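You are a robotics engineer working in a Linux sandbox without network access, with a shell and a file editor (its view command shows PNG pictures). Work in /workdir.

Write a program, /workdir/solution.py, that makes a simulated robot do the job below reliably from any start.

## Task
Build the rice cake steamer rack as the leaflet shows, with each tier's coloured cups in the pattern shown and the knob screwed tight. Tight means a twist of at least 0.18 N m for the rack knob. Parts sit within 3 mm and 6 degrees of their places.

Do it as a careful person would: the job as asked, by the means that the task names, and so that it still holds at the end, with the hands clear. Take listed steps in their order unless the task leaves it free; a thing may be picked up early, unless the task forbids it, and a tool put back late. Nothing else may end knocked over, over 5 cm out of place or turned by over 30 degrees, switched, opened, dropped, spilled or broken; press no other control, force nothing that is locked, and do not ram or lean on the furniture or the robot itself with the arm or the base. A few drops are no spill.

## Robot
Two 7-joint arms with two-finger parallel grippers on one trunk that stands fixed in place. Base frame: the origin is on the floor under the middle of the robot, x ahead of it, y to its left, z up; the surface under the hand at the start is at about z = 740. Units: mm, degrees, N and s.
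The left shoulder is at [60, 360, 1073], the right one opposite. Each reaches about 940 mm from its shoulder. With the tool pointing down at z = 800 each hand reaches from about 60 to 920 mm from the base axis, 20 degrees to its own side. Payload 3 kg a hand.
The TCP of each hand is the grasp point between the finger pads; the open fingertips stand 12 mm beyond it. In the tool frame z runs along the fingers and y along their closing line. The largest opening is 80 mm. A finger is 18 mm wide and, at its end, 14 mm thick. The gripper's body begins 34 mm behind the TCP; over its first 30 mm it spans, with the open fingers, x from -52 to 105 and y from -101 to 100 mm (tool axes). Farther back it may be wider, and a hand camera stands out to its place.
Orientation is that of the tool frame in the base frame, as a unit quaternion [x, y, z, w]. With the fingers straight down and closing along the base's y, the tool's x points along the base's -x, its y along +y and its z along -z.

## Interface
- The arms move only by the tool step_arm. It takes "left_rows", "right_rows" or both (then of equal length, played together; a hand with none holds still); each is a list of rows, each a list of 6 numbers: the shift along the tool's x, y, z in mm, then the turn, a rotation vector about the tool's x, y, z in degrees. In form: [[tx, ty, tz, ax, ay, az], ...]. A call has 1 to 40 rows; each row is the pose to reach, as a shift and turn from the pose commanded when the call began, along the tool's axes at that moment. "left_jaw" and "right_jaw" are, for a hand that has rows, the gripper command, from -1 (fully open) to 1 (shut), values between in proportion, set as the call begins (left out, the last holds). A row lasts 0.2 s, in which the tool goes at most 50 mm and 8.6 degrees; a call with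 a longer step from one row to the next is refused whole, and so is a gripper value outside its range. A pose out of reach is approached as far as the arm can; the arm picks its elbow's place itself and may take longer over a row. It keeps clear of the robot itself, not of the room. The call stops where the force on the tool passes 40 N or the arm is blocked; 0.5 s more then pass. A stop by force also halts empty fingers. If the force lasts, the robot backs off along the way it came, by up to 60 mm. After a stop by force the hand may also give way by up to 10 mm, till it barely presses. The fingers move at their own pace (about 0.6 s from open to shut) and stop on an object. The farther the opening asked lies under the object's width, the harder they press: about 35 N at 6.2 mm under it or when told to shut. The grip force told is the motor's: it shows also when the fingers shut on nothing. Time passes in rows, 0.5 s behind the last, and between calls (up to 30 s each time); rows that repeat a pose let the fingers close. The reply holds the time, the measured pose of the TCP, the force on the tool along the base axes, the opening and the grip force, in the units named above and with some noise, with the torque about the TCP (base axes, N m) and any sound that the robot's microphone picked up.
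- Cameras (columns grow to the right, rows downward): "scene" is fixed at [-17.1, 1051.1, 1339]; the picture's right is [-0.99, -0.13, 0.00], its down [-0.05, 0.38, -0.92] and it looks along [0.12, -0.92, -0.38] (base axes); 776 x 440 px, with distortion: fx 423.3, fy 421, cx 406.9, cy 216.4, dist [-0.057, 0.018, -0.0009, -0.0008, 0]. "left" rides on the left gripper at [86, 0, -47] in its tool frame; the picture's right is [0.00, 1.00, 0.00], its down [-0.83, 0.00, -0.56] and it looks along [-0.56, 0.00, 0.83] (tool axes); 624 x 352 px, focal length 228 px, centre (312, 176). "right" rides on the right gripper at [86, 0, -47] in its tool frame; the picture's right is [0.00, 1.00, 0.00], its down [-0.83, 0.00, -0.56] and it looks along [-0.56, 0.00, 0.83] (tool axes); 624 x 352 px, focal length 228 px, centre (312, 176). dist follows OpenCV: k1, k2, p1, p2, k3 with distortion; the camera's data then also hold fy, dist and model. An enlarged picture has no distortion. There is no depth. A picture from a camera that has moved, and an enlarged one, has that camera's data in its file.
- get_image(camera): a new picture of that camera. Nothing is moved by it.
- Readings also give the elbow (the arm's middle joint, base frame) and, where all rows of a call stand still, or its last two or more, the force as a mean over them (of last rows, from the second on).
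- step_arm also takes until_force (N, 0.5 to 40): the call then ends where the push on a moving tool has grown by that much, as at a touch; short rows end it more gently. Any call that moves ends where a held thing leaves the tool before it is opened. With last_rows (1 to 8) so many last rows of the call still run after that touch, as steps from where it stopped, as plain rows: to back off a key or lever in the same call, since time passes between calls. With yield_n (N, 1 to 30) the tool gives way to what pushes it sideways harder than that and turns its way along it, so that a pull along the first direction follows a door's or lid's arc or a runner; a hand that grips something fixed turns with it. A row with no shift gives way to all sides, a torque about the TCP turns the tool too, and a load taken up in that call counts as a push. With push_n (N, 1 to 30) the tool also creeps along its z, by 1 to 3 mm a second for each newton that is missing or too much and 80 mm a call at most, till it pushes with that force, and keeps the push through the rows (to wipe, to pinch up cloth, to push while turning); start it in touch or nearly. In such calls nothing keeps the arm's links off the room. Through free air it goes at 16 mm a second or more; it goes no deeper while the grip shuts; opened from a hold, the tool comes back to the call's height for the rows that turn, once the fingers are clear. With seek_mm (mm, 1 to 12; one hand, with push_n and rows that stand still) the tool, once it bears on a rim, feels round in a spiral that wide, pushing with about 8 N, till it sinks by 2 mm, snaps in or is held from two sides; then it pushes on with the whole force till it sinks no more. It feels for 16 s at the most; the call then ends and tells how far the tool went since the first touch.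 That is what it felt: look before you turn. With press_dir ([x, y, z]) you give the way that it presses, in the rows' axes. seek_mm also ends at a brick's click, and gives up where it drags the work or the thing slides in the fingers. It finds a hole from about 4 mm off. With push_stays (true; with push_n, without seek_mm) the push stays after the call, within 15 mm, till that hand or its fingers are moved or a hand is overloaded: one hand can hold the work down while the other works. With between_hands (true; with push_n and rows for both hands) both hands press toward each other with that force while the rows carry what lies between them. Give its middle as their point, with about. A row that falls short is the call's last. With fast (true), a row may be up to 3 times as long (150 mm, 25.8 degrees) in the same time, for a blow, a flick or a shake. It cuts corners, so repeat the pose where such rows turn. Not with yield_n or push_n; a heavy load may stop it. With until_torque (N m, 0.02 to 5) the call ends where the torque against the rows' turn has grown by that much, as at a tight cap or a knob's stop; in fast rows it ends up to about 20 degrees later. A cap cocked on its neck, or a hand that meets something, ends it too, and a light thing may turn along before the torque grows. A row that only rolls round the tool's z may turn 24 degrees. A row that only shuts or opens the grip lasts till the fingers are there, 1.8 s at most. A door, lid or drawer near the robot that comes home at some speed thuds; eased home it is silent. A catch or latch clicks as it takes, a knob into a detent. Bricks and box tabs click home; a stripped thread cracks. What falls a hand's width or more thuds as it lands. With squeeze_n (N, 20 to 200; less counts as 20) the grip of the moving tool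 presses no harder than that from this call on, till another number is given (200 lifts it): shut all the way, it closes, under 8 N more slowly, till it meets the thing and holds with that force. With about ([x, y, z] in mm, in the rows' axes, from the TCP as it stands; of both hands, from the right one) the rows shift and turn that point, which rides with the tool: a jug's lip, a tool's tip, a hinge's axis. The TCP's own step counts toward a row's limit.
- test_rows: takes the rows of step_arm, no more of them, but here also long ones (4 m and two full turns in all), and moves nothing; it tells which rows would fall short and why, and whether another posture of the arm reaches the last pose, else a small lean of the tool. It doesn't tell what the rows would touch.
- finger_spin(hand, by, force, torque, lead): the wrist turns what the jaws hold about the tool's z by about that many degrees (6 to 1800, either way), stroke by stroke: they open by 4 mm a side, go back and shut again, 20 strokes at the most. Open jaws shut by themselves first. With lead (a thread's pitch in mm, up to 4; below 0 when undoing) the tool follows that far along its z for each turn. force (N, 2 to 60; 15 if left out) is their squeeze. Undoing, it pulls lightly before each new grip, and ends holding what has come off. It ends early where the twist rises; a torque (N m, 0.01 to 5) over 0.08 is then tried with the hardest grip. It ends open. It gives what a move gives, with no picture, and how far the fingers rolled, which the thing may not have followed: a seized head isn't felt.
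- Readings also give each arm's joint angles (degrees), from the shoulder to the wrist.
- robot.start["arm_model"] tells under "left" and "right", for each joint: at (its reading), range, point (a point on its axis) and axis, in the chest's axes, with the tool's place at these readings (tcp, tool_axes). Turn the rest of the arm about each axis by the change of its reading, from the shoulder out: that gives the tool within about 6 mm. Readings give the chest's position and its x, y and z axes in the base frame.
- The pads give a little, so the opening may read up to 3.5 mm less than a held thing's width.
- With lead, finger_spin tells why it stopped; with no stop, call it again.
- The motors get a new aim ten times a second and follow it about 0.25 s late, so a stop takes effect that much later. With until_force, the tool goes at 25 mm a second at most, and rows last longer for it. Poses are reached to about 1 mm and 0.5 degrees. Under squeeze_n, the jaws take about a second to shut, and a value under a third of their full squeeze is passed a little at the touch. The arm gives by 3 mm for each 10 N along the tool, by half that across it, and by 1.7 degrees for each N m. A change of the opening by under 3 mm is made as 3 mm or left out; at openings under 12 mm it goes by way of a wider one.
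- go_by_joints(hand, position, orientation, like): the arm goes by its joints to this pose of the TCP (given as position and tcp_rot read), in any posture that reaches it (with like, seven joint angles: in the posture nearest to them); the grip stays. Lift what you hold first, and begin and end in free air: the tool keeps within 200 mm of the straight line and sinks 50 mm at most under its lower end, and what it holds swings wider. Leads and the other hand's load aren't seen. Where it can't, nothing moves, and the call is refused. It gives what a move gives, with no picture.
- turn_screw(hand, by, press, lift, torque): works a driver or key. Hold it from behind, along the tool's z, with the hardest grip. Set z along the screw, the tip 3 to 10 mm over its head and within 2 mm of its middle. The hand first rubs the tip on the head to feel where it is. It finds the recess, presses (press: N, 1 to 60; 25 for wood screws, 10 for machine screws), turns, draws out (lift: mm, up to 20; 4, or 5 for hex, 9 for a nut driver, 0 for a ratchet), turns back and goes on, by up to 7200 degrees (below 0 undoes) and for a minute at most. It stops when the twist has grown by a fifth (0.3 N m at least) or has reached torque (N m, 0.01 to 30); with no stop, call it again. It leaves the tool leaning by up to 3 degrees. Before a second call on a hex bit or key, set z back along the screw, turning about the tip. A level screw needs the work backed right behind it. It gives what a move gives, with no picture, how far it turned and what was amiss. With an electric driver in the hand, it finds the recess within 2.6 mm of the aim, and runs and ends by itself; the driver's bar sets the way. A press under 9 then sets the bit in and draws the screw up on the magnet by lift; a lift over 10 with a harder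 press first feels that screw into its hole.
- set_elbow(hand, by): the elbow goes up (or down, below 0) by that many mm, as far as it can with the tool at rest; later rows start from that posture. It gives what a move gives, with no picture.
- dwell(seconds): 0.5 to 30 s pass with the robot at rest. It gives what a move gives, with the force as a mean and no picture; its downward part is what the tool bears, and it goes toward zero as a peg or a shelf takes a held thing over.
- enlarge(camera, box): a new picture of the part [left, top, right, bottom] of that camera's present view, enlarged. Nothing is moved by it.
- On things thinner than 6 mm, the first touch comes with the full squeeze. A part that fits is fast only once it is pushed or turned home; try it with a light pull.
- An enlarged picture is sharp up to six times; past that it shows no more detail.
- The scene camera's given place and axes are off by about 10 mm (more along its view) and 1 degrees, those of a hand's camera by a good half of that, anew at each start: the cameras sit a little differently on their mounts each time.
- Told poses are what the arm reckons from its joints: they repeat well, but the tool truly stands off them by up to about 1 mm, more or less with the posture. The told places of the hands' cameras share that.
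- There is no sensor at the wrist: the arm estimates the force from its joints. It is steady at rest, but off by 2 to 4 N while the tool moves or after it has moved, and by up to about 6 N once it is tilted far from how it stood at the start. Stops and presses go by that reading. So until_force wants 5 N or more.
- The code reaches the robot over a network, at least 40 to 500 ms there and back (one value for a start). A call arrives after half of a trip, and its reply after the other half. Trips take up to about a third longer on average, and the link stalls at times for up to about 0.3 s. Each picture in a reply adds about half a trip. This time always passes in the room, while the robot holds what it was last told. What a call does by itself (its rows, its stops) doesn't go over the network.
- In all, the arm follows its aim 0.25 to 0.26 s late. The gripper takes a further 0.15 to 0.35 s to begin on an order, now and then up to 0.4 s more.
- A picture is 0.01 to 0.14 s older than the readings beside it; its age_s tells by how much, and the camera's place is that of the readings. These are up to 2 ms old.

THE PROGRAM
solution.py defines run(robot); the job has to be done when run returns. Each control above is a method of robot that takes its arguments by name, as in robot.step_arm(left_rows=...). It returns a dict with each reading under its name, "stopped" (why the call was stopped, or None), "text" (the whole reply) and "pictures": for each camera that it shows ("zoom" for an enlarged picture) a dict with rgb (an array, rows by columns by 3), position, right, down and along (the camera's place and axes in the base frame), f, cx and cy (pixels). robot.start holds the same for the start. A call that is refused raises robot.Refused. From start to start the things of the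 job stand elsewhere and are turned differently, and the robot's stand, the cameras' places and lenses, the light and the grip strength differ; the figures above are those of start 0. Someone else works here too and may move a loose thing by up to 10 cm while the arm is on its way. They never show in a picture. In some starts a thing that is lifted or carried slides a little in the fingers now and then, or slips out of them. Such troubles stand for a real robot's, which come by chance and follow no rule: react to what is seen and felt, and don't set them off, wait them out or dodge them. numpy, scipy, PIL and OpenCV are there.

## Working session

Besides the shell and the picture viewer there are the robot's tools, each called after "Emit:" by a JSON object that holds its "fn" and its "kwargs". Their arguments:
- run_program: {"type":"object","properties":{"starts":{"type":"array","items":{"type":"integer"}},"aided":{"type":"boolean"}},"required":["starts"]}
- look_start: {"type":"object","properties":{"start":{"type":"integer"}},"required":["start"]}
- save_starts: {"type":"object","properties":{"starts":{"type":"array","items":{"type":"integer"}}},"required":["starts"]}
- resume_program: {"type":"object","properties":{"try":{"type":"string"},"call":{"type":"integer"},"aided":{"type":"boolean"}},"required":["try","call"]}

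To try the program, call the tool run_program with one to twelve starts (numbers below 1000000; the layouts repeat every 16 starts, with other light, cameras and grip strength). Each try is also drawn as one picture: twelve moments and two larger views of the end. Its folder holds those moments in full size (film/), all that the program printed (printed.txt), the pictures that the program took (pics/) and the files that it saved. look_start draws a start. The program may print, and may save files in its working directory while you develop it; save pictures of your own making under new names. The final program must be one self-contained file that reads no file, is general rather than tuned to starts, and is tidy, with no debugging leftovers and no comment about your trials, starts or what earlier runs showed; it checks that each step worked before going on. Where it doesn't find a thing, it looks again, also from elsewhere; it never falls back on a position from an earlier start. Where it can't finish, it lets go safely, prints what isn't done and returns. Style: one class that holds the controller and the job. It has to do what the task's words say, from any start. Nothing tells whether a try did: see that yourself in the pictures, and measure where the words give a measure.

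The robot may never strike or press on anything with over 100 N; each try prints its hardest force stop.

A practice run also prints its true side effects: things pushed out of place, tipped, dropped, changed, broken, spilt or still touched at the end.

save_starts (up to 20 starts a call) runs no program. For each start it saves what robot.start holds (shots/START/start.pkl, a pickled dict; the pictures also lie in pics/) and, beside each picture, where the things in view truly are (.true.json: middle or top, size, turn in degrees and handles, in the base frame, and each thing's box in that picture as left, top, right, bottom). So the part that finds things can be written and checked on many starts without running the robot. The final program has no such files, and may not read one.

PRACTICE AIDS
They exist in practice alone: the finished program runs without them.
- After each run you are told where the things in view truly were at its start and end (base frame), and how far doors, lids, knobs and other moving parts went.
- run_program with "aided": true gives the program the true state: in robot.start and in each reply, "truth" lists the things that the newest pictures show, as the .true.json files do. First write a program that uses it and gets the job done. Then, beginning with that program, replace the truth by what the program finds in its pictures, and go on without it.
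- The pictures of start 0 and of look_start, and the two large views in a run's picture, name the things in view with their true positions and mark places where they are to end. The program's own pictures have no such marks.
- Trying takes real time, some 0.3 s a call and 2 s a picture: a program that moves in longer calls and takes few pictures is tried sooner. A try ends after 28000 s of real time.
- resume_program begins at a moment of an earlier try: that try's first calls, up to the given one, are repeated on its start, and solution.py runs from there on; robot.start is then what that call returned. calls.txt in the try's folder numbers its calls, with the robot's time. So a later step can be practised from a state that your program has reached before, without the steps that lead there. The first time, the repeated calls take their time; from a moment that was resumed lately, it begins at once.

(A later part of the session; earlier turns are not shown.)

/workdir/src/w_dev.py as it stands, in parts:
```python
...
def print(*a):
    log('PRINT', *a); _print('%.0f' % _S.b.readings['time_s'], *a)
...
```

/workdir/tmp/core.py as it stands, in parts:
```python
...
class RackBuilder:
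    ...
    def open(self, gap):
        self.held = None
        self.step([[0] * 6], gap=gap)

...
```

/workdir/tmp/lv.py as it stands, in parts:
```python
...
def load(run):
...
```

```bash
cd /workdir; sed -n 420,680p src/c_builder.py; cat src/w_dev.py; cat mk.sh; cat tmp/sum.py
```

```text
        """Flat, free places near the rack to stand a part on."""
        spots, rough = self.spots
        cost = np.where(self.vacant(spots, 50), rough + 1e-4 * apart(spots, self.rack.p), np.inf)
        targets = []
        while len(targets) < 6 and cost.min() < np.inf:
            spot = spots[cost.argmin()]
            cost[apart(spots, spot) < 70] = np.inf
            targets.append(Record(kind=kind, p=spot + KINDS[kind].length / 2 * UP, R=LEVEL))
        return targets

    def pose_over(self, seat, hold):
        askew = 30.0 * (SPINS % 60 > 0) * (seat is self.tier and hold is self.held)
        pose = self.best_pose(self.hand, hold, self.target_for(seat), KINDS[seat.kind].release, self.obstacles(), askew)
        if pose.cost == np.inf:
            raise RuntimeError(f'the {seat.kind} cannot be put in place as it is held')
        return pose.p, pose.R

    # ------------------------------------------------------------ handling

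    def fill(self, seat):
        """Brings a part to the seat.

        One that cannot go there in one grip is first stood on the table, as is one astray on the rack or in the way.
        """
        for _ in range(8):
            astray = [part for part in self.loose if apart(part.p, self.rack.p) < 100][:1]
            wanted = [part for part in self.loose if (part.kind, part.colour) == (seat.kind, seat.colour)]
            parts = astray or (wanted if seat.kind == 'cup' else wanted[:1])
            if not parts:
                raise RuntimeError(f"no {' '.join(filter(None, (seat.colour, seat.kind)))} is in sight and in reach")
            direct = None if astray else self.plan(parts, [self.target_for(seat)])
            neighbours = [part for part in self.loose if part.kind == 'cup' and 15 < apart(part.p, parts[0].p) < 90]
            plan = direct or self.plan_aside(parts) or self.plan_aside(neighbours)
            if not plan:
                self.give_up_on(parts[0])
                continue
            self.use(plan.hand)
            if direct and seat is self.tier:
                self.hover_over(seat, plan.hold)        # once held, the tier hides the base
            if self.pick(plan):
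                if direct:
                    return self.place(seat)
                self.put_down()
        raise RuntimeError(f'the {seat.kind} would not go to its place')

    def grasp_pose(self, plan, part):
        """The pose that grips the part, with the place from which the fingers come down on it."""
        pose = self.best_pose(self.hand, plan.hold, part, plan.gap, self.obstacles([part]))
        return changed(pose, hover=pose.p + 55 * unit(UP - pose.R[2, 1] * pose.R[:, 1]))

    def pick(self, plan):
        """Takes the planned part; gives False, with nothing touched, if things there are not as they were."""
        part, grasp = plan.part, self.grasp_pose(plan, plan.part)
        if grasp.cost == np.inf:
            return False
        self.travel(grasp.hover, grasp.R, gap=plan.gap)
        views = [self.look()]
        crowded = self.notice_newcomers(views[0], part)
        fit = refit_resting(views, part)
        if fit.quality > 0.4 and not crowded:
            self.move(grasp.hover, grasp.R)
            views.append(self.look(1 if part.kind == 'tier' else 2, fit.p))
            fit = refit_resting(views, changed(fit, R=part.R))
        if fit.quality < 0.5:
            self.give_up_on(part)
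            return False
        self.forget(part)
        self.loose.insert(0, fit)
        grasp = self.grasp_pose(plan, fit)
        if crowded or grasp.cost == np.inf:
            return False
        if angle_between(grasp.R, self.pose()[1]) > 25:
            self.travel(grasp.hover, grasp.R)
        self.settle(grasp.hover, grasp.R, 1.0)
        if not self.touch(grasp.p, grasp.R):
            self.settle(grasp.p, grasp.R, 0.5)
        elif np.linalg.norm(self.pose()[0] - grasp.p) > 5:
            raise RuntimeError(f'the hand met something on its way to the {part.kind}')
        p, R = self.pose()
        self.shut(part.kind)
        self.forget(fit)
        self.origin = fit
        self.held = changed(fit, p=((fit.p - p) @ R) * [1, 0, 1], R=R.T @ fit.R if part.kind == 'tier' else plan.hold.R)
        self.rise()
        return True

    def measure_hold(self, view):
        fit = refit_held(view, self.held)
        if fit.quality > 0.45:
            self.held = fit

    def carried(self):
        """The held part in the base frame."""
        p, R = self.pose()
        return changed(self.held, p=p + R @ self.held.p, R=R @ self.held.R)

    def hover_over(self, seat, hold):
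        """Brings the hand over a seat and measures the rack from there, or else from the side; gives the picture."""
        self.travel(*self.pose_over(seat, hold))
        view = self.look()
        if not (self.held and seat is self.tier) and not self.track_rack(view, 14):
            self.find_rack()
            self.travel(*self.pose_over(seat, hold if not self.held else self.held))
            view = self.look()
        return view

    def place(self, seat):
        for _ in range(3):
            self.measure_hold(self.hover_over(seat, self.held))
            p, R = self.pose_over(seat, self.held)
            if angle_between(R, self.pose()[1]) > 12:
                continue
            if (self.lower_into_ring if seat.kind == 'cup' else self.lower_onto_rod)(seat, p, R):
                break
        else:
            raise RuntimeError(f'the {seat.kind} did not go home')
        self.open(KINDS[seat.kind].release)
        seat.filled = True
        self.rise()
        if seat.kind == 'cup':
            view = self.look()
            self.track_rack(view, 14)
            if not self.sits([view], seat):
                self.inspect()

    def lower_into_ring(self, seat, p, R):
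        """Lowers the held cup; tells whether its foot is down in the ring. On the ring's edge it would turn in the pads."""
        self.settle(*self.lifted(p, R), 2.0)
        self.settle(p + 22 * UP, R, 0.5)
        self.touch(p + 0.3 * UP, R)
        self.measure_hold(self.look())
        cup, ideal = self.carried(), self.part_in(seat)
        return bool(apart(foot_of(cup), ideal.p) < 3.5 and cup.p[2] < ideal.p[2] + 3 and tilt_of(cup.R) < 8)

    def lower_onto_rod(self, seat, p, R):
        """Threads the held part onto the rod, feeling for it if the part lands on its top; tells whether it went home."""
        meeting = p + (self.rack.p[2] + ROD_TOP - foot_of(self.target_for(seat))[2]) * UP

        def sunk(depth, step):
            met = self.touch(np.r_[self.pose()[0][:2], meeting[2] - depth], R, step)
            return meeting[2] - self.pose()[0][2], met

        self.settle(*self.lifted(p, R), 2.0)
        self.settle(meeting + 5 * UP, R)
        if sunk(5.5, 2)[0] < 3.5:
            self.step([[0] * 6] * 3, push_n=8, seek_mm=4, press_dir=(-UP @ self.pose()[1]).tolist())
            if meeting[2] - self.pose()[0][2] < 3.5:
                return False
        home = meeting[2] - p[2]
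        depth, met = sunk(home + 5 * (seat is not self.spacer), 4)
        return abs(depth - home) < 3.5 and (met or seat is self.spacer)

    def put_down(self):
        """Stands the held part on a free place; the tier goes back to where it lay."""
        kind = self.held.kind
        self.rise()
        self.measure_hold(self.look())
        obstacles, targets = self.obstacles(), [self.origin] if kind == 'tier' else self.free_targets(kind) or [self.origin]
        poses = [self.best_pose(self.hand, self.held, target, KINDS[kind].release, obstacles, k / 2) for k, target in enumerate(targets)]
        pose = min(poses, key=lambda pose: pose.cost)
        if pose.cost == np.inf:
            R = rz(heading(targets[0].p - SHOULDERS[self.hand])) @ DOWN
            pose = Record(p=np.r_[targets[0].p[:2], TABLE + depth_below(R, hand_boxes(64, self.held))], R=R)
        self.travel(pose.p, pose.R)
        self.touch(pose.p - 6 * UP, pose.R)
        self.loose.append(self.carried())
        self.open(KINDS[kind].release)
        self.rise()

    def let_go(self):
        if self.held:
            self.put_down()
        elif self.reading('gripper_force') > 5:
            self.open(self.reading('finger_gap') + 10)
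        self.rise()

    # ------------------------------------------------------------ turning things on the rod

    def straddle(self, kind, height, twist):
        """Brings the open fingers straight down round a part on the rod; gives the pose."""
        self.use(min(SIDES, key=lambda hand: abs(reach(hand, self.rack.p + height * UP, DOWN) - 480) + 100 * (hand != self.hand)))
        R = rz(middle_yaw(self.hand, heading(self.rack.p - SHOULDERS[self.hand])) + twist) @ DOWN
        self.travel(self.rack.p + height * UP, R, gap=KINDS[kind].release)
        if not self.track_rack(self.look(), 14):
            raise RuntimeError('the rack is no longer where it was')
        p = self.rack.p + height * UP
        self.settle(*self.lifted(p, R), 1.0)
        if self.touch(p, R):
            raise RuntimeError(f'the hand met something on its way to the {kind}')
        self.settle(p, R)
        return p, R

    def align_tier(self):
        """Turns the tier by its hub till its rings are over those of the base."""
        for _ in range(3):
            if abs(wrap(self.rack.yaw - self.rack.base_yaw, 60)) < 2.5:
                return
            self.straddle('tier', self.tier.offset[2] + KINDS['tier'].grip + 2, 0)
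            self.shut('tier')
            skew = wrap(self.rack.yaw - self.rack.base_yaw, 60)
            self.roll(skew, 3)
            self.rack.yaw -= skew
            self.open(KINDS['tier'].release)
            self.inspect()
        raise RuntimeError('the tier would not line up with the base')

    def press(self, force):
        """Presses down on what the fingers grip, so that the rack does not turn on the table."""
        depth = np.clip((force - self.reading('ft_force')[2]) / 1.9, -16, 16)
        self.step([[0, 0, share * depth, 0, 0, 0] for share in (0.5, 1, 1)])

    def nudge(self, depth=0.0):
        """Turns the hand on by a little; gives the twist read, which any move leaves off by some 0.1 N m."""
        self.step([[0, 0, share * depth, 0, 0, share * NUDGE] for share in (0.5, 1)])
        return self.reading('moment')[2]

    def screw_knob(self):
        """Runs the knob down in long strokes; wherever it resists, the next grip tries whether it comes tight."""
        p, R = self.straddle('knob', self.knob.offset[2] + KINDS['knob'].grip - THREAD / 2, STROKE / 2)
        idle, resists = np.mean([self.nudge() for _ in range(14)]), False
        for _ in range(24):
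            self.roll(posture(self.hand, *self.pose())[5] - STROKE / 2, 22)
            self.settle(p, R, 0.5)
            self.shut('knob')
            if resists:
                self.tight, resists = self.nip_up(idle), False
            else:
                self.press(18)
                resists = bool(self.roll(STROKE, 12, until_torque=0.3)) or self.reading('moment')[2] > idle + 0.25
            self.press(0)
            self.open(KINDS['knob'].release)
            if self.tight:
                return self.rise()
        raise RuntimeError('the knob does not come tight')

    def nip_up(self, idle):
        """Turns the knob on in small steps, never back; tells whether its mean twist is well over the one asked for.

        The hand follows the fingers down where they slip, so that the press stays.
        """
        self.press(11)
        twists, slip = [], 0.0
        while len(twists) < 22:
            height = self.pose()[0][2]
            twists.append(self.nudge(slip) - idle)
            slip = height - self.pose()[0][2]
            if len(twists) >= 6 and np.mean(twists[-6:]) > 1.55 * TIGHT:
                return True
        return bool(np.mean(twists[-12:]) > 1.15 * TIGHT)


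def run(robot):
    RackBuilder(robot).run()


# ======== development wrapper (not part of the final program)
import pickle, time, traceback
np.set_printoptions(precision=1, suppress=True, linewidth=220)
_LOG, _VIEWS, _S = [], [], Record(truth=[], calls=0, b=None)
def log(*a):
    _LOG.append('%6.1f #%d ' % (_S.b.readings['time_s'], _S.calls) + ' '.join('%.2f' % x if isinstance(x, (float, np.floating)) else str(x) for x in a))
class Proxy:
    def __init__(s, r): s._r = r; s.start = r.start; s.Refused = r.Refused
    def __getattr__(s, n):
        def f(**k):
            _S.calls += 1
            rep = getattr(s._r, n)(**k)
            if n in ('get_image', 'enlarge'): _S.truth = rep.get('truth') or []
            else:
                extra = [l for l in rep['text'].split('\n') if l and not l.startswith(('left_', 'right_', 'time', 'chest', 'left joints', 'right joints', 'head pan'))]
                h = _S.b.hand
                if extra or rep['stopped']: log('   reply', h, rep[h + '_position'], rep[h + '_ft_force'], rep[h + '_finger_gap'], str(extra)[:330], (rep['stopped'] or '')[:60])
            return rep
        return f
def tr(kind, p, colour=None):
    c = [t for t in _S.truth if {'base': 'rack base'}.get(kind, kind) in t['name'] and (not colour or colour in t['name']) and 'yaw' in t]
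    if not c: return 'T?'
    t = min(c, key=lambda t: np.linalg.norm(np.array(t['centre']) - p))
    return 'err%s T.tilt%d T.yaw%d' % (p - t['centre'], t['tilt'], t['yaw'])
def show(q): return '%s %s %s tilt%.1f q%.2f' % (q.colour or '', q.kind, q.p, tilt_of(q.R), getattr(q, 'quality', -1))
def hook(name, after=None, before=None):
    f = getattr(RackBuilder, name)
    def g(s, *a, **k):
        if before: before(s, *a, **k)
        r = f(s, *a, **k)
        if after: after(s, r, *a, **k)
        return r
    setattr(RackBuilder, name, g)
def _look(s, v, *a, **k):
    v.call = _S.calls
    _VIEWS.append(dict(call=_S.calls, hand=v.hand, told=v.told, tool=v.tool, gap=v.gap, f=v.f, centre=v.centre, truth=_S.truth, held=s.held and vars(s.held).copy(), time=s.readings['time_s']))
hook('look', _look)
def _survey(s, r):
    log('SURVEY', s.surveys, 'rack', s.rack.p, s.rack.yaw, 'leaflet', s.leaflet and (s.leaflet.p, round(s.leaflet.half)), 'mounts', {h: (c.mount, c.cast.round(2).tolist()) for h, c in s.cameras.items()})
    seen = {(t['name'], tuple(t['centre'])): t for v in _VIEWS[-20:] for t in v['truth'] if 'centre' in t}
    keep, _S.truth = _S.truth, list(seen.values())
    for q in s.loose: log('    ', show(q), 'm%.2f' % q.merit, tr(q.kind, q.p, q.colour))
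    _S.truth = keep
hook('survey', _survey)
hook('plan', lambda s, r, parts, t: log('PLAN', len(t), r and (r.hand, show(r.part), 'pitch %.0f' % np.degrees(np.arctan2(r.hold.R[0, 2], -r.hold.R[2, 2])), r.gap, round(r.cost, 1))))
hook('track_rack', lambda s, r, v, rad: log('  track', r, rad, s.rack.p, s.rack.yaw, s.rack.base_yaw, tr('tier', s.top_plate() + 16 * UP) if s.tier.filled else tr('base', s.rack.p + 45 * UP)))
hook('shut', lambda s, r, k: log('  shut', k, s.reading('position'), s.reading('finger_gap'), s.reading('gripper_force')))
hook('measure_hold', lambda s, r, v: log('  hold', s.held.p, s.held.R[:, 2].round(3).tolist(), s.reading('finger_gap'), show(s.carried()), tr(s.held.kind, s.carried().p, s.held.colour)), lambda s, v: log('  hold before', s.held.p, s.held.R[:, 2].round(3).tolist()))
hook('sits', lambda s, r, v, seat, *a: seat.filled and log('  sits', r, seat.colour, seat.ring, 'off', _S.fit.p - s.part_in(seat).p))
hook('lower_into_ring', lambda s, r, seat, p, R: log('  ring', r, s.pose()[0] - p, 'foot', foot_of(s.carried()) - foot_of(s.part_in(seat)), 'tilt', tilt_of(s.carried().R), s.reading('ft_force'), 'joints', np.round(s.reading('joint angles'))))
hook('lower_onto_rod', lambda s, r, seat, p, R: log('  ROD', seat.kind, r, s.pose()[0] - p, s.reading('ft_force')))
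hook('press', lambda s, r, f: log('  press', f, s.reading('position'), s.reading('ft_force'), 'Mz', s.reading('moment')[2]))
hook('roll', lambda s, r, a, st, **k: log('  roll', float(a), 'twist', posture(s.hand, *s.pose())[5], s.reading('ft_force'), 'Mz', s.reading('moment')[2]))
hook('nip_up', lambda s, r, idle: log('  NIP', r, 'idle', idle, 'grip', s.reading('gripper_force'), s.reading('position'), s.reading('ft_force'), ' '.join('%.2f' % (m - idle) for m in _S.mz[1:])), lambda s, idle: setattr(_S, 'mz', []))
_S.mz = []
hook('step', lambda s, r, *a, **k: _S.mz.append(s.reading('moment')[2]))
hook('notice_newcomers', lambda s, r, v, p: r and log('  NEWCOMER', show(s.loose[-1]), tr('cup', s.loose[-1].p, s.loose[-1].colour)))
hook('travel', lambda s, r, *a, **k: abs(s.reading('joint angles')[2]) > 35 and log('  JOINTS', s.hand, s.pose()[0], np.round(s.reading('joint angles')), s.reading('elbow')))
_refit = refit
def refit(views, part, slack):
    r = _S.fit = _refit(views, part, slack)
    if slack != (1.5, 1.5, 6) and (r.quality > 0.3 or slack not in ((4, 3, 5), (4, .5, .2))): log('    fit', len(views), slack, show(r), tr(r.kind, r.p, r.colour))
    return r
def undo_test(b):
    if not b.tight: return
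    b.straddle('knob', b.knob.offset[2] + KINDS['knob'].grip - THREAD / 2, 0)
    b.shut('knob'); b.press(27); out = [b.reading('moment')[2]]
    for a in [-1] * 8 + [-5] * 4:
        b.step([[0, 0, 0, 0, 0, a]] * 3); out.append(b.reading('moment')[2])
    log('UNDO', out); b.press(0); b.open(48); b.rise()
_print = print
def print(*a):
    log('PRINT', *a); _print('%.0f' % _S.b.readings['time_s'], *a)
def run(robot):
    b = _S.b = RackBuilder(Proxy(robot)); t0 = time.time()
    try:
        b.run()
        if 'after_run' in globals(): after_run(b)
    except Exception:
        _print(traceback.format_exc()[-900:]); _LOG.append(traceback.format_exc())
    finally:
        open('dev.txt', 'w').write('\n'.join(_LOG) + '\n')
        pickle.dump((_VIEWS, {h: c for h, c in b.cameras.items()}), open('views.pkl', 'wb'))
        _print('real %.0f s, %d calls' % (time.time() - t0, _S.calls))
#!/bin/bash
cd /workdir
cat src/a_geometry.py src/b_vision.py src/c_builder.py > tmp/core.py
cat tmp/core.py "$@" > solution.py
python -c "import ast;ast.parse(open('solution.py').read())" && wc solution.py
import sys,glob,pickle,re
sys.path.insert(0,'/workdir/tmp')
from core import *
def final(V):
    T={}
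    for v in V[-2:]:
        for t in v['truth']:
            if 'yaw' in t: T[t['name'],tuple(t['centre'])]=t
    return list(T.values())
for run in sorted(glob.glob('/workdir/runs/%s_*'%sys.argv[1])):
    L=open(run+'/dev.txt').read().split('\n'); V,c=pickle.load(open(run+'/views.pkl','rb'))
    rel=[]
    for v in V:
        k=[t for t in v['truth'] if 'knob' in t['name']]; b=[t for t in v['truth'] if 'rack base' in t['name']]
        if k and b and 855<k[0]['centre'][2]<870 and not v['held']: rel.append((k[0]['yaw']-b[0]['yaw'],b[0]['yaw'],k[0]['centre'][2]))
    print(run.split('/')[-1],'dKnob %.0f dBase %.0f z %.0f'%(wrap(rel[-1][0]-rel[0][0]),wrap(rel[-1][1]-rel[0][1]),rel[-1][2]) if rel else '', 't',L[-2][:6])
    for l in L:
        if 'PRINT' in l and 'is built' not in l or 'crack' in l or 'thud' in l or 'Traceback' in l or 'Error' in l: print('     ',l[:150])
        if 'NIP' in l:
            v=[float(x) for x in l.split(']')[-1].split()]; print('      NIP',' '.join(l.split()[3:8]),'n',len(v),'last6 %.2f'%np.mean(v[-6:]))
```

```bash
cd /workdir; cat src/b_vision.py
```

```text
# ---------------------------------------------------------------- pictures

def camera_pose(picture):
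    u, _, v = np.linalg.svd(np.array([picture['right'], picture['down'], picture['along']], float).T)
    return np.array(picture['position'], float), u @ v


def aim(view, mount):
    """Sets a view's true eye and axes from the told ones and the error of the camera's mount."""
    eye, axes = view.told
    view.eye, view.axes = eye + axes @ mount[:3], axes @ turned(mount[3:])


def correct(view, camera):
    """Frees a view of its camera's mounting error and colour cast."""
    aim(view, camera.mount)
    view.rgb, view.maps = view.raw / camera.cast, {}
    view.grey = np.log(view.rgb.mean(2) + 8)
    return view


def project(view, points):
    q = (points - view.eye) @ view.axes
    return q[..., :2] / np.maximum(q[..., 2:], 1.0) * view.f + view.centre


def rays_of(view, pixels):
    return unit(np.c_[(pixels - view.centre) / view.f, np.ones(len(pixels))] @ view.axes.T)


def sample(image, pixels):
    pixels = np.asarray(pixels, np.float32)
    sheet = pixels if pixels.ndim == 3 else pixels.reshape(-1, 1, 2)
    values = cv2.remap(image, sheet, None, cv2.INTER_LINEAR, borderMode=cv2.BORDER_REPLICATE)
    return values.reshape(pixels.shape[:-1] + image.shape[2:])


def in_frame(view, pixels, border):
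    return ((pixels > border) & (pixels < np.array(view.grey.shape[::-1]) - 1 - border)).all(-1)


def in_sight(view, points):
    """Which points are in the frame and not behind the fingers of the camera's own hand."""
    p, R = view.tool
    eye, local = (view.eye - p) @ R, (points - p) @ R
    t = (10 - eye[0]) / (local[..., 0] - eye[0] - 1e-6)
    hit = eye + t[..., None] * (local - eye)
    y, z = np.abs(hit[..., 1]) - view.gap / 2, hit[..., 2]
    beside = (y < np.clip(-0.9 * z - 18, -1, 25) - 0.08 * view.gap) | (y > np.maximum(19, 14 - 1.2 * z)) | (z > 22)
    return in_frame(view, project(view, points), 3) & (beside | (t < 0) | (t > 0.97))


def plan_grid(region, step, z):
    xs, ys = np.arange(region[0], region[1], step), np.arange(region[2], region[3], step)
    return np.stack(np.broadcast_arrays(xs[:, None], ys[None], z), -1)


def around(p, radius):
    return p[0] - radius, p[0] + radius, p[1] - radius, p[1] + radius


def plan_picture(views, grid):
    """The pictures laid onto a level grid and averaged, and where any of them sees it."""
    total, count = np.zeros(grid.shape, np.float32), np.zeros(grid.shape[:2], np.float32)
    for view in views:
        weight = in_sight(view, grid) * 1e5 / ((grid - view.eye) ** 2).sum(2)
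        total += weight[..., None] * (np.log(sample(view.rgb, project(view, grid)) + 8) - np.percentile(view.grey, 70))
        count += weight
    return total / np.maximum(count, 1e-6)[..., None], count > 0


def patch_mean(image, mask):
    return cv2.filter2D(image, -1, mask / mask.sum())


def peaks_of(score, least, most):
    peaks = map(tuple, np.argwhere((score == ndimage.maximum_filter(score, 7)) & (score > least)))
    return sorted(peaks, key=lambda at: -score[at])[:most]


def vertex(a, b, c):
    """Offset of the top of the parabola through three neighbouring values."""
    return np.clip(0.5 * (a - c) / np.minimum(a + c - 2 * b, -1e-6), -1, 1)


# ---------------------------------------------------------------- plates, known by their steam holes

def dark_dots(view, p, R, half):
    """Dark dots in the plane of a pose, in that plane's coordinates."""
    step, blur = 0.8, 1.75
    ticks = np.arange(-half, half, step, dtype=np.float32)
    pixels = project(view, p + ticks[None, :, None] * R[:, 0] + ticks[:, None, None] * R[:, 1])
    flat = cv2.GaussianBlur(sample(view.grey, pixels), (0, 0), blur) * blur ** 2
    xx, yy = cv2.Sobel(flat, -1, 2, 0, ksize=1), cv2.Sobel(flat, -1, 0, 2, ksize=1)
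    depth = xx + yy
    weakest = depth / 2 - np.hypot((xx - yy) / 2, cv2.Sobel(flat, -1, 1, 1, scale=0.25))
    peak = (weakest == cv2.dilate(weakest, np.ones((5, 5)))) & (weakest > np.maximum(0.045, 0.2 * depth))
    j, i = np.array(np.nonzero((peak & in_frame(view, pixels, 4))[1:-1, 1:-1])) + 1
    return np.c_[ticks[i] + step * vertex(depth[j, i - 1], depth[j, i], depth[j, i + 1]),
                 ticks[j] + step * vertex(depth[j - 1, i], depth[j, i], depth[j + 1, i])]


def hole_errors(view, p, R, holes, pixels):
    points = p + holes @ R.T
    return (project(view, points) - pixels) * ((points - view.eye) @ view.axes[:, 2:]) / view.f


def fit_plate(view, p, R, dots, slack):
    """Fits the pattern of holes to the dots' pixels; slack is the doubt in height and in tilt."""
    def pose(x):
        return p + R @ x[:3], R @ turned(x[3:])

    def errors(x):
        prior = x / [50, 50, slack[0], slack[1], slack[1], 20]
        return np.r_[hole_errors(view, *pose(x), HOLES[matched], nearest[matched]).ravel() / 0.25, prior]

    x, tree = np.zeros(6), cKDTree(dots)
    for tolerance in (3.0, 2.0, 1.2, 0.9):
        q, Q = pose(x)
        nearest = dots[tree.query(project(view, q + HOLES @ Q.T))[1]]
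        matched = np.linalg.norm(hole_errors(view, q, Q, HOLES, nearest), axis=1) < tolerance
        if matched.sum() < 5:
            return Record(count=0)
        x = least_squares(errors, x, method='lm').x
    q, Q = pose(x)
    return Record(p=q, R=Q, view=view, holes=HOLES[matched], pixels=nearest[matched], count=matched.sum())


def find_plates(view, p, R, radius, slack, least=9):
    """Plates that show at least so many holes within a radius of the pose, best first."""
    dots = dark_dots(view, p, R, radius + 92)
    if len(dots) < least:
        return []
    edges, yaws = np.arange(-radius - 2, radius + 3, 2.0), np.arange(-30, 30, 2.0)
    votes = np.array([np.histogram2d(*(dots[:, None] - HOLES @ rz(yaw)[:2].T).reshape(-1, 2).T, (edges, edges))[0]
                      for yaw in yaws])
    votes = votes[:, 1:] + votes[:, :-1]
    votes = votes[:, :, 1:] + votes[:, :, :-1]
    plates = []
    while len(plates) < 5 and votes.max() >= 5:
        k, i, j = np.unravel_index(votes.argmax(), votes.shape)
        votes[:, max(i - 4, 0):i + 5, max(j - 4, 0):j + 5] = 0
        plates.append(fit_plate(view, p + R[:, :2] @ edges[[i + 1, j + 1]], R @ rz(yaws[k]),
                                project(view, p + dots @ R[:, :2].T), slack))
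    return sorted((plate for plate in plates if plate.count >= least), key=lambda plate: -plate.count)


def shows_bore(plate):
    """How much darker than its rim the middle is at the height of a tier's hub; the base has its rod there."""
    rim, bore = (sample(plate.view.grey, project(plate.view, plate.p + (circle(r, 12) + 35 * UP) @ plate.R.T))
                 for r in (8, 1.5))
    return np.percentile(rim, 20) - np.percentile(bore, 70)


def survey_plates(views):
    """Every plate in the pictures as last seen, latest first, each with the mean of shows_bore."""
    groups = []
    for view in views:
        for plate in find_plates(view, np.r_[view.eye[:2], TABLE + 13], LEVEL, 380, (8, 4), 12):
            same = [group for group in groups if apart(group[-1].p, plate.p) < 30]
            groups = [group for group in groups if not same or group is not same[0]] + [sum(same[:1], []) + [plate]]
    return [changed(group[-1], bore=np.mean([shows_bore(plate) for plate in group])) for group in groups[::-1]]


def colour_cast(plates):
    """The colour in which the grey steel of the plates shows, with a mean of about one."""
    spots = np.vstack([circle(radius, 30) for radius in (20, 40, 60, 80)])
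    colours = np.log(np.vstack([sample(plate.view.raw, project(plate.view, plate.p + spots)) for plate in plates]) + 1)
    return np.exp(np.median(colours - colours.mean(1, keepdims=True), axis=0))


def calibrate(sightings):
    """From sightings of the level base: the camera's errors, the base, and how far the sightings disagree."""
    p = np.r_[np.mean([plate.p[:2] for plate in sightings], axis=0), TABLE + BASE_HEIGHT]
    yaw = yaw_of(sightings[0].R)

    def errors(x, doubt):
        parts = [x[:6] / [10, 10, 10, 0.5, 0.5, 0.5], x[8:9] / doubt, x[10:] / 0.4]
        for plate, stray in zip(sightings, x[10:].reshape(-1, 3)):
            aim(plate.view, x[:6])
            R = rz(yaw_of(plate.R) + wrap(yaw + x[9] - yaw_of(plate.R), 60))
            parts.append(hole_errors(plate.view, p + x[6:9] + stray, R, plate.holes, plate.pixels).ravel() / 0.3)
        return np.concatenate(parts)

    start = np.zeros(10 + 3 * len(sightings))
    p[2] += BOARD * (least_squares(errors, start, method='lm', args=(8.0,)).x[8] > 0.65 * BOARD)
    x = least_squares(errors, start, method='lm', args=(0.4,)).x
    camera = Record(mount=x[:6], cast=colour_cast(sightings))
    return camera, Record(p=p + [x[6], x[7], 0], yaw=yaw + x[9]), np.abs(x[10:]).max()


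# ---------------------------------------------------------------- round parts, known by their outlines

def hue_strength(rgb, colour):
    red, blue = rgb[..., 0] - rgb[..., 1], rgb[..., 2] - rgb[..., 1]
    hue, saturation = HUES[colour]
    c, s = np.cos(np.radians(hue)), np.sin(np.radians(hue))
    return (red * c + blue * s - 1.7 * np.abs(blue * c - red * s)) / saturation


def likeness(view, colour):
    """Map from 0 to 1 of how well each pixel has a cup's colour or, with no colour, the knob's black."""
    if colour not in view.maps:
        rgb = cv2.GaussianBlur(view.rgb, (0, 0), 0.8)
        level = rgb.mean(2) + 8
        if colour:
            value = hue_strength(rgb, colour) / level * 2.2 - 0.3
        else:
            darkness = np.percentile(view.grey, 70) - np.log(level)
            value = (darkness - 0.4) / 0.6 - 3 * np.maximum(np.ptp(rgb, axis=2) / level - 0.25, 0)
        view.maps[colour] = np.clip(value, 0, 1).astype(np.float32)
    return view.maps[colour]


def outline(part, eye):
    """Points on the edges of a round part that show from the eye, their tangents, and points on their inner side."""
    shape, axis, tube = KINDS[part.kind], part.R[:, 2], part.kind == 'spacer'
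    squash, foot = getattr(part, 'squash', LEVEL), -axis * shape.length / 2
    side = np.linalg.solve(squash, eye - part.p) - foot
    height = side @ axis
    side += 1e-6 - height * axis
    away = np.linalg.norm(side)
    angles = np.radians(np.arange(-175, 180, 17.5 if tube else 10.0))
    rows = []
    for (z0, r0), (z1, r1) in shape.cones:
        slope = (r1 - r0) / (z1 - z0)
        limit = np.arccos(np.clip((r0 + slope * (height - z0)) / away, -1, 1))
        facing = np.abs(angles) < limit
        for z, r, end_shows in ((z0, r0, height < z0), (z1, r1, height > z1)):
            arcs = [(r, angles[facing != end_shows], (z0 + z1) / 2)]
            if tube and end_shows:
                arcs += [(r, angles[facing], z), (4.7, angles, z)]
            rows += [(radius * c, radius * s, z, -s, c, 0, inner)
                     for radius, arc, inner in arcs for c, s in zip(np.cos(arc), np.sin(arc))]
        if 0.2 < limit < np.pi - 0.2:
            rows += [((r0 + slope * (z - z0)) * c, (r0 + slope * (z - z0)) * s, z, slope * c, slope * s, 1, z)
                     for c, s in ((np.cos(limit), np.sin(limit)), (np.cos(limit), -np.sin(limit)))
                     for z in np.arange(z0 + 2, z1 - 1, 3.0)]
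    rows = np.array(rows)
    for z, r in (end for cone in shape.cones for end in cone):
        t = (z - rows[:, 2]) / (height - rows[:, 2] + 1e-6)
        through = np.linalg.norm(rows[:, :2] + t[:, None] * ([away, 0] - rows[:, :2]), axis=1)
        rows = rows[~np.where(t > 1e-3, (t < 1) & (through < r - 0.05), (through < r - 0.3) & (not tube))]
    frame, foot = np.array([side / away, np.cross(axis, side / away), axis]) @ squash, part.p + foot @ squash
    return foot + rows[:, :3] @ frame, unit(rows[:, 3:6]) @ frame, foot + rows[:, 6:] * frame[2]


def edge_search(view, part, span):
    """Looks across each outline point for the part's edge.

    Gives the points, how their images move with them, and the offset (mm), strength and noise of each edge.
    """
    if not in_frame(view, project(view, part.p), -40):
        return None
    points, tangents, inner = outline(part, view.eye)
    seen = in_sight(view, points)
    if seen.sum() < 12:
        return None
    points, pixels = points[seen], project(view, points[seen])
    along = unit(project(view, points + 0.1 * tangents[seen]) - pixels)
    normal = along[:, ::-1] * [1, -1]
    normal *= np.sign(((pixels - project(view, inner[seen])) * normal).sum(1, keepdims=True))
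    scale = view.f / max((part.p - view.eye) @ view.axes[:, 2], 30)
    n = int(max(2, span * scale))
    ticks = np.arange(-n - 4, n + 5)

    def profile(image):
        across = pixels[:, None] + ticks[None, :, None] * normal[:, None]
        return sum(sample(image, across + k * along[:, None]) for k in (-1.2, 0, 1.2)) / 3

    rgb = profile(view.rgb)
    level = rgb.mean((1, 2))[:, None] + 15
    if part.kind == 'spacer':
        change = rgb[:, 4:-2] - rgb[:, 2:-4]
        response = np.linalg.norm(change - 0.5 * change.mean(2, keepdims=True), axis=2) / level
        strength = np.minimum(response / 0.1, 1)
        merit = strength + 0.3 * response
    else:
        trait = hue_strength(rgb, part.colour) if part.colour else -rgb.mean(2)
        response = np.maximum(trait[:, 2:-4] - trait[:, 4:-2], 0) / level
        like = profile(likeness(view, part.colour))
        drop = np.maximum(like[:, :-6] + like[:, 1:-5] - like[:, 5:-1] - like[:, 6:], 0)
        if not part.colour:     # steel that mirrors something dark is nearly as black as the knob
            drop = np.maximum(drop, like[:, 1:-5] * np.minimum(response / 0.2, 1))
        strength, merit = np.minimum(drop, 1), drop * response
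    peak = (response[:, 1:-1] >= response[:, :-2]) & (response[:, 1:-1] >= response[:, 2:])
    best = (merit[:, 1:-1] * peak * np.exp(-0.5 * (ticks[4:-4] / n) ** 2)).argmax(1)
    k = np.arange(len(points))
    offset = ticks[4:-4][best] + vertex(*(response[k, best + j] for j in range(3)))
    gradient = np.c_[normal, -(normal * (pixels - view.centre)).sum(1) / view.f] @ view.axes.T
    gradient *= view.f / scale / ((points - view.eye) @ view.axes[:, 2:])
    noise = np.full(len(k), max(0.35, 0.6 / scale))
    return points, gradient, offset / scale, strength[k, best + 1] * peak[k, best], noise


def fit_outline(views, guess, spans, slack):
    """Fits a round part to the pictures; slack is the doubt in place, height and tilt."""
    part = changed(guess, quality=0.0)
    prior = 1 / np.array([slack[0], slack[0], slack[1]] + [np.radians(slack[2])] * 3) ** 2
    for span in spans:
        found = [edges for edges in (edge_search(view, part, span) for view in views) if edges]
        if not found:
            return changed(guess, quality=0.0)
        points, gradient, offset, strength, noise = map(np.concatenate, zip(*found))
        J = np.c_[gradient, np.cross(points - part.p, gradient)]
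        so_far, x = np.r_[part.p - guess.p, np.cross(guess.R[:, 2], part.R[:, 2])], np.zeros(6)
        for spread in (0.6, 0.4, 0.25, 0.2):
            weight = strength / (1 + ((offset - J @ x) / np.maximum(noise, spread * span)) ** 2) ** 2 / (2 * noise) ** 2
            x = np.linalg.solve(J.T @ (J * weight[:, None]) + np.diag(prior), J.T @ (weight * offset) - prior * so_far)
        axis = part.R[:, 2]
        part.p, part.R = part.p + x[:3], turned(np.degrees(x[3:] - axis * (x[3:] @ axis))) @ part.R
        part.quality = float(np.mean(strength * (np.abs(offset - J @ x) < 2 * noise)))
    return part


def refit(views, part, slack):
    """A part measured anew near its last pose; its quality is 0.5 or more where the pictures show it there."""
    if part.kind != 'tier':
        spans = (5, 4, 3, 2, 1.5, 1.5)
        fit = fit_outline(views, part, spans, slack)
        return changed(fit, quality=fit.quality - 0.12 * (part.kind == 'spacer'))
    plates = find_plates(views[-1], part.p - TIER_MIDDLE * part.R[:, 2], part.R, 3 * slack[0], slack[1:], 7)
    if not plates:
        return changed(part, quality=0.0)
    return changed(part, p=plates[0].p + TIER_MIDDLE * plates[0].R[:, 2], R=plates[0].R, quality=1.0)


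def refit_resting(views, part):
    """A loose part measured anew: squarely on the table or a board, unless it fits clearly better in another pose."""
    fits, shape = [refit(views, part, (4, 2.5, 6))], KINDS[part.kind]
    for support in (TABLE, TABLE + BOARD) if part.kind != 'tier' else ():
        if tilt_of(part.R) < 45:
            upright = changed(part, p=np.r_[part.p[:2], support + shape.length / 2], R=rz(yaw_of(part.R)))
            fits.append(refit(views, upright, (4, 0.5, 0.2)))
        elif part.kind == 'spacer':
            lying = changed(part, p=np.r_[part.p[:2], support + shape.width / 2], R=rz(heading(part.R[:, 2])) @ ry(90))
            fits.append(refit(views, lying, (4, 0.5, 3)))
    return max(fits, key=lambda fit: fit.quality - 0.05 * (fit is fits[0]))


def refit_held(view, held):
    """A hold measured anew: the part may have slid down or turned between the pads."""
    p, R = view.tool
    squash = R @ CUP_SQUASH @ R.T if held.kind == 'cup' else LEVEL

    def fitted(turn, slide):
        guess = changed(held, p=p + R @ turn @ held.p - slide * UP, R=R @ turn @ held.R, squash=squash)
        return refit([view], guess, (1.5, 1.5, 6))

    fit = fitted(LEVEL, 0)
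    if fit.quality < 0.8:
        others = [fitted(turned(turn), slide) for slide in (0, 4) for turn in (0 * UP, *circle(12, 4))]
        fit = max([fit] + others, key=lambda other: other.quality - 0.08 * (other is not fit))
    return changed(held, p=(fit.p - p) @ R, R=R.T @ fit.R, quality=fit.quality)


def distinct(parts):
    """The parts in their order, without those that repeat an earlier one."""
    return [part for k, part in enumerate(parts) if all(np.linalg.norm(part.p - other.p) > 25 for other in parts[:k])]


def find_round(views, kind, colour, grid, allowed, most):
    """Cups of one colour, or knobs, on the allowed part of a level grid, best first."""
    seen = [in_sight(view, grid) for view in views]
    mean = sum(ok * sample(likeness(view, colour), project(view, grid)) for view, ok in zip(views, seen)) / (sum(seen) + 0.3)
    blur, surround = (2.5, 0.3) if colour else (2.0, 1.0)
    score = allowed * (ndimage.gaussian_filter(mean, blur) - surround * ndimage.gaussian_filter(mean, 8))
    leaning = [(22, azimuth) for azimuth in range(0, 360, 90)]
    fallen = [(75, azimuth) for azimuth in range(0, 360, 45)] + [(180, 0)]
    parts = []
    for at in peaks_of(score, 0.3 if colour else 0.2, most + 4):
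        fits = []
        for handicap, rests in ((0, [(0, 0)]), (0.02, leaning), (0.06, fallen)):
            for lean, azimuth in rests if all(merit < 0.8 for merit, _ in fits) else ():
                guess = Record(kind=kind, colour=colour, p=grid[at], R=rz(azimuth) @ ry(lean))
                fit = fit_outline(views, guess, (10, 7, 5, 4, 3, 2, 2), (15, 6, 15))
                fits.append((fit.quality - handicap, fit))
        best = max(fits, key=lambda pair: pair[0])[1]
        if best.quality > 0.5:
            parts.append(changed(best, merit=best.quality + min(score[at], 0.6)))
    return distinct(sorted(parts, key=lambda part: -part.merit))


def find_spacers(views, allowed):
    """What may be the spacer, best first: standing it shows its bore, lying it shows as a grey bar."""
    u, v = np.mgrid[-18:19, -18:19] * 2.0
    guesses = []
    for support in (TABLE, TABLE + BOARD):
        grid = plan_grid(WORK_AREA, 2.0, support + 52)
        picture, seen = plan_picture(views, grid)
        grey = picture.mean(2)
        rim = np.min([patch_mean(grey, np.hypot(u - x, v - y) < 2.1) for x, y, _ in circle(8, 8)], axis=0)
        score = (rim - patch_mean(grey, np.hypot(u, v) < 3)) * seen * allowed(grid)
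        guesses += [(grid[at] - 26 * UP, LEVEL, score[at]) for at in peaks_of(score, 0.12, 6)]

        grid = plan_grid(WORK_AREA, 2.0, support + 14)
        picture, seen = plan_picture(views, grid)
        trait = picture - 0.85 * picture.mean(2, keepdims=True)
        scores = []
        for c, s, _ in circle(1, 24)[:12]:
            along, across = np.abs(u * c + v * s), v * c - u * s
            bar = patch_mean(trait, (along < 24) & (np.abs(across) < 9))
            sides = np.array([bar - patch_mean(trait, mask) for way in (-1, 1) for mask in
                              ((along < 24) & (np.abs(across - 16 * way) < 3),
                               (np.abs(u * c + v * s - 32 * way) < 3) & (np.abs(across) < 9))])
            contrasts = np.sort((sides * unit(sides.sum(0))).sum(3), axis=0)
            scores.append(np.maximum(contrasts[0], 0) + 2 * contrasts[1] - 0.5 * np.ptp(bar, axis=2))
        score, best = np.max(scores, 0) * seen * allowed(grid), np.argmax(scores, 0)
        guesses += [(grid[at] - 3 * UP, rz(15 * best[at]) @ ry(90), score[at]) for at in peaks_of(score, 0.08, 25)]
    parts = []
    for p, R, score in guesses:
        fit = fit_outline(views, Record(kind='spacer', colour=None, p=p, R=R), (5, 4, 3, 2, 1.5), (6, 1.5, 8))
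        if fit.quality > 0.5:
            parts.append(changed(fit, merit=fit.quality + 0.15 * min(score, 1)))
    return distinct(sorted(parts, key=lambda part: -part.merit))


# ---------------------------------------------------------------- the leaflet and the free table

def matched_points(views):
    """Places of printed features that two of the pictures share."""
    sift, found, points = cv2.SIFT_create(contrastThreshold=0.02), [], []
    for view in views:
        keys, marks = sift.detectAndCompute(view.rgb.mean(2).astype(np.uint8), None)
        if len(keys) > 2:
            found.append((view.eye, rays_of(view, np.array([key.pt for key in keys])), marks))
    for k, (eye_a, rays_a, marks_a) in enumerate(found):
        for eye_b, rays_b, marks_b in found[:k]:
            if not 100 < np.linalg.norm(eye_a - eye_b) < 380:
                continue
            for best, second in cv2.BFMatcher().knnMatch(marks_a, marks_b, k=2):
                if best.distance < 0.8 * second.distance:
                    a, b = rays_a[best.queryIdx], rays_b[best.trainIdx]
                    s, t = np.linalg.lstsq(np.c_[a, -b], eye_b - eye_a, rcond=None)[0]
                    if np.linalg.norm(eye_a + s * a - eye_b - t * b) < 3 and min(s, t) > 150:
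                        points.append(eye_a + s * a)
    return np.reshape(points, (-1, 3))


def find_leaflet(views):
    """The leaning leaflet: the middle of its foot, its turn, half its width and points on its face."""
    points = matched_points(views)
    points = points[points[:, 2] > TABLE + 20]
    if len(points) < 25:
        return None
    terms = np.c_[np.ones(len(points)), points[:, 1], points[:, 2] - TABLE]
    trios = np.random.default_rng(0).integers(len(points), size=(300, 3))
    planes = [np.linalg.lstsq(terms[trio], points[trio, 0], rcond=None)[0] for trio in trios]
    on = max((np.abs(terms @ plane - points[:, 0]) < 4 for plane in planes if abs(plane[1]) < 1 and 0 < plane[2] < 1),
             key=np.sum, default=np.zeros(1))
    if on.sum() < 20:
        return None
    x, skew, slope = np.linalg.lstsq(terms[on], points[on, 0], rcond=None)[0]
    R = rz(-np.degrees(np.arctan(skew)))
    along = (points[on] - [x, 0, 0]) @ R[:, 1]
    low, high = np.percentile(along[np.abs(along - np.median(along)) < 350], [1, 99])
    p, half = [x, 0, TABLE] + R[:, 1] * (low + high) / 2, max(LEAFLET_WIDTH - (high - low) / 2, LEAFLET_WIDTH / 2 + 5)
    face = [p + R @ [slope * R[0, 0] * z, y, z]
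            for y in np.linspace(-half, half, 38) for z in np.linspace(0, LEAFLET_HEIGHT, 26)]
    return Record(p=p, R=R, half=half, face=np.array(face))


def flat_spots(views):
    """Spots near the middle of the table, and for each the strongest edge that the pictures show round it."""
    grid = plan_grid((320, 740, -420, 460), 4.0, TABLE + BOARD / 2)
    picture, seen = plan_picture(views, grid)
    edges = np.linalg.norm(np.gradient(cv2.GaussianBlur(picture, (0, 0), 1.0), axis=(0, 1)), axis=(0, 3))
    rough = ndimage.maximum_filter(edges + ~seen, 19)
    return grid[10:-10:4, 10:-10:4].reshape(-1, 3) - BOARD / 2 * UP, rough[10:-10:4, 10:-10:4].ravel()
```

```bash
cd /workdir; ls runs | tail -15; for s in 39 60 36 44; do echo == $s; grep -h -i -E "other arm|JOINTS" runs/019_start$s/dev.txt | cut -c1-330 | head -6; done; grep -l "other arm" runs/01[5-9]*/dev.txt
```

```text
016_start47
017_start45
018_start45
019_start36
019_start38
019_start39
019_start42
019_start44
019_start45
019_start48
019_start49
019_start53
019_start56
019_start60
019_start63
== 39
  94.5 #57   ring True [-0.6  0.3  0.5] foot [-0.7  0.5  0.7] tilt 0.16 [-0.4, 0.2, 2.6] joints [ 32.  32.   2. 121.  -3.  28. -18.]
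 124.6 #79   ring True [ 0.1 -0.3  0.2] foot [ 0.5 -0.5  0.3] tilt 0.58 [-0.7, -0.4, 3.5] joints [ 28.  31.  10. 125. -12.  26. -65.]
 152.3 #96   ring True [-0.1 -0.2  0.2] foot [ 0.1 -0.3  0.2] tilt 0.49 [-1.5, 0.4, 0.5] joints [ 16.  28.  10. 129. -13.  24. -66.]
 179.7 #113   ring True [0.3 0.4 0.9] foot [0.5 0.6 0.8] tilt 1.09 [-1.1, -0.8, 1.3] joints [  19.   25.   19.  137.  -28.   20. -111.]
 204.9 #127    reply right [267.1, 224.3, 827.3] [-1.4, 1.6, -1.5] 44.30 ['right hand out of reach, approached as far as the arm can: row 4 (row 4: the arm would meet the other arm; short by 17.0 mm and 0.0 degrees)'] 
 206.3 #128    reply right [267.1, 224.3, 827.2] [-1.4, 1.5, -1.5] 44.30 ['right hand out of reach, approached as far as the arm can: row 1 (row 1: the arm would meet the other arm; short by 18.0 mm and 0.0 degrees)'] 
== 60
  95.1 #57   ring True [-0.3  0.1  0.7] foot [0.  0.3 0.7] tilt 0.64 [0.9, -1.7, 2.3] joints [ 42.  37.  -9. 111.   9.  33. -43.]
 122.6 #76   JOINTS left [ 399.4  560.5 1059.7] [ 15. -35. -42. 146. -26.  64. -10.] [-54.1, 447.9, 1365.9]
 150.6 #89   JOINTS left [ 400.   560.  1060.3] [ 15. -35. -42. 146. -25.  64. -10.] [-54.0, 446.8, 1365.9]
 174.1 #104   ring True [-0.3  0.1  1. ] foot [ 2.1  2.6 -0.4] tilt 2.84 [-0.2, 0.6, 0.4] joints [ 32.  32.   5. 125.  -4.  17. -10.]
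 207.2 #126   ring True [-0.5  0.2  0.4] foot [-1.8 -2.7 -0.9] tilt 2.47 [-0.6, -2.3, 2.8] joints [  5.  36.  22. 118. -26.  31. -65.]
 242.9 #150   ring True [1.  0.2 0.7] foot [-1.6  0.3 -1.2] tilt 2.28 [-0.4, -2.1, 1.3] joints [  16.   29.   19.  132.  -48.   19. -103.]
== 36
  91.0 #53   ring True [-1.   0.1 -0.4] foot [-0.7  0.1 -0.4] tilt 0.25 [0.2, 0.9, -0.7] joints [ 32.  38.   6. 109.  -7.  34. -19.]
 114.8 #70   ring True [-0.2 -0.6  1. ] foot [-0.4 -0.6  1.1] tilt 0.10 [-0.5, 1.5, -1.6] joints [ 30.  37.  13. 112. -17.  32. -56.]
 130.7 #80    reply right [306.9, 347.5, 896.6] [1.0, -0.8, 0.3] 64.00 ['right hand out of reach, approached as far as the arm can: row 28 (row 28: the arm would meet the other arm; short by 44.0 mm and 5.0 degrees)'] 
 168.1 #100   JOINTS left [481.6   5.  932.6] [  4.  23.  38. 113.  -9.  64.  26.] [239.1, 297.9, 1338.9]
 171.0 #102   JOINTS left [490.9  43.8 918.7] [-10.  17.  47. 127. -22.  46. -37.] [213.0, 324.9, 1359.2]
 202.8 #114   JOINTS left [540.3  41.8 909.3] [ -1.  21.  35. 121. -18.  43. -56.] [238.1, 315.0, 1343.0]
== 44
  43.0 #27   JOINTS right [ 399.2 -560.3 1061.6] [ 11. -34. -38. 146. -23.  63. -12.] [-50.0, -433.0, 1372.0]
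  90.3 #51   ring True [-0.5  0.1  0.2] foot [-0.3 -0.2  0.1] tilt 0.31 [1.7, -0.2, 0.0] joints [ 27.  37.   6. 112.  -6.  32. -33.]
 123.9 #73   ring True [0.1 0.3 1. ] foot [0.2 0.4 1.1] tilt 0.57 [-1.1, 3.0, 0.2] joints [ 27.  34.  11. 118. -13.  30. -74.]
 157.7 #97   ring False [-0.8  0.1  0.2] foot [-2.5 -2.6 -1.5] tilt 2.38 [0.7, -0.3, 2.0] joints [ 19.  33.   8. 120. -12.  28. -74.]
 167.8 #105   ring True [-0.2  0.2  0.8] foot [-0.2  0.6  1.2] tilt 0.68 [0.7, 2.2, -0.2] joints [ 19.  33.   8. 119. -14.  29. -72.]
 200.3 #126   ring True [0.6 0.  0.9] foot [0.5 0.2 0.6] tilt 0.05 [1.0, 0.0, 0.3] joints [  34.   26.    4.  134.  -27.   16. -118.]
runs/016_start36/dev.txt
runs/016_start39/dev.txt
runs/016_start45/dev.txt
runs/019_start36/dev.txt
runs/019_start39/dev.txt
runs/019_start44/dev.txt
runs/019_start60/dev.txt
```

```bash
cd /workdir; python - <<'E'
import pickle,numpy as np
s=pickle.load(open('shots/0/start.pkl','rb'))
import pprint
pprint.pprint(s['arm_model'],width=200)
print([k for k in s])
E
```

```text
{'left': {'at': [6.34, 0.36, 2.68, 126.77, -0.03, 52.89, 9.03],
          'axis': [[0.0, 0.0, -1.0], [0.1104, 0.9939, 0.0], [-0.0062, 0.0007, -1.0], [0.1567, 0.9876, -0.0003], [-0.7875, 0.1251, 0.6035], [0.1571, 0.9876, 0.0002], [0.0001, -0.0002, 1.0]],
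          'point': [[60.0, 360.0, 0.0], [60.0, 360.0, 0.0], [62.0, 359.8, 316.0], [143.4, 346.9, 315.5], [495.0, 291.0, 149.5], [495.0, 291.0, 149.5], [581.9, 277.2, 42.5]],
          'range': [[-164.0, 164.0], [-99.0, 99.0], [-164.0, 164.0], [6.0, 174.0], [-164.0, 164.0], [-33.0, 179.0], [-209.0, 119.0]],
          'slides': [False, False, False, False, False, False, False],
          'tcp': [581.9, 277.2, -57.5],
          'tool_axes': [[-1.0, 0.0002, 0.0001], [0.0002, 1.0, 0.0002], [-0.0001, 0.0002, -1.0]]},
 'right': {'at': [7.87, 7.5, 4.79, 108.31, -0.73, 64.23, 12.87],
           'axis': [[0.0, 0.0, 1.0], [-0.1369, 0.9906, 0.0], [0.1293, 0.0179, 0.9914], [-0.2185, 0.9758, 0.0109], [0.8776, 0.2014, -0.4351], [-0.2239, 0.9746, -0.0005], [-0.0002, -0.0006, -1.0]],
           'point': [[60.0, -360.0, 0.0], [60.0, -360.0, 0.0], [100.9, -354.3, 313.3], [180.7, -336.4, 302.6], [552.9, -252.0, 209.8], [552.9, -252.0, 209.8], [638.6, -232.3, 102.7]],
           'range': [[-164.0, 164.0], [-99.0, 99.0], [-164.0, 164.0], [6.0, 174.0], [-164.0, 164.0], [-33.0, 179.0], [-209.0, 119.0]],
           'slides': [False, False, False, False, False, False, False],
           'tcp': [638.6, -232.4, 2.7],
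           'tool_axes': [[-1.0, -0.0013, 0.0002], [-0.0013, 1.0, -0.0006], [-0.0002, -0.0006, -1.0]]}}
['stopped', 'text', 'time_s', 'left_position', 'left_tcp_rot', 'left_ft_force', 'left_moment', 'left_finger_gap', 'left_gripper_force', 'left_joint angles', 'left_elbow', 'right_position', 'right_tcp_rot', 'right_ft_force', 'right_moment', 'right_finger_gap', 'right_gripper_force', 'right_joint angles', 'right_elbow', 'chest position', 'chest axes', 'pictures', 'arm_model']
```

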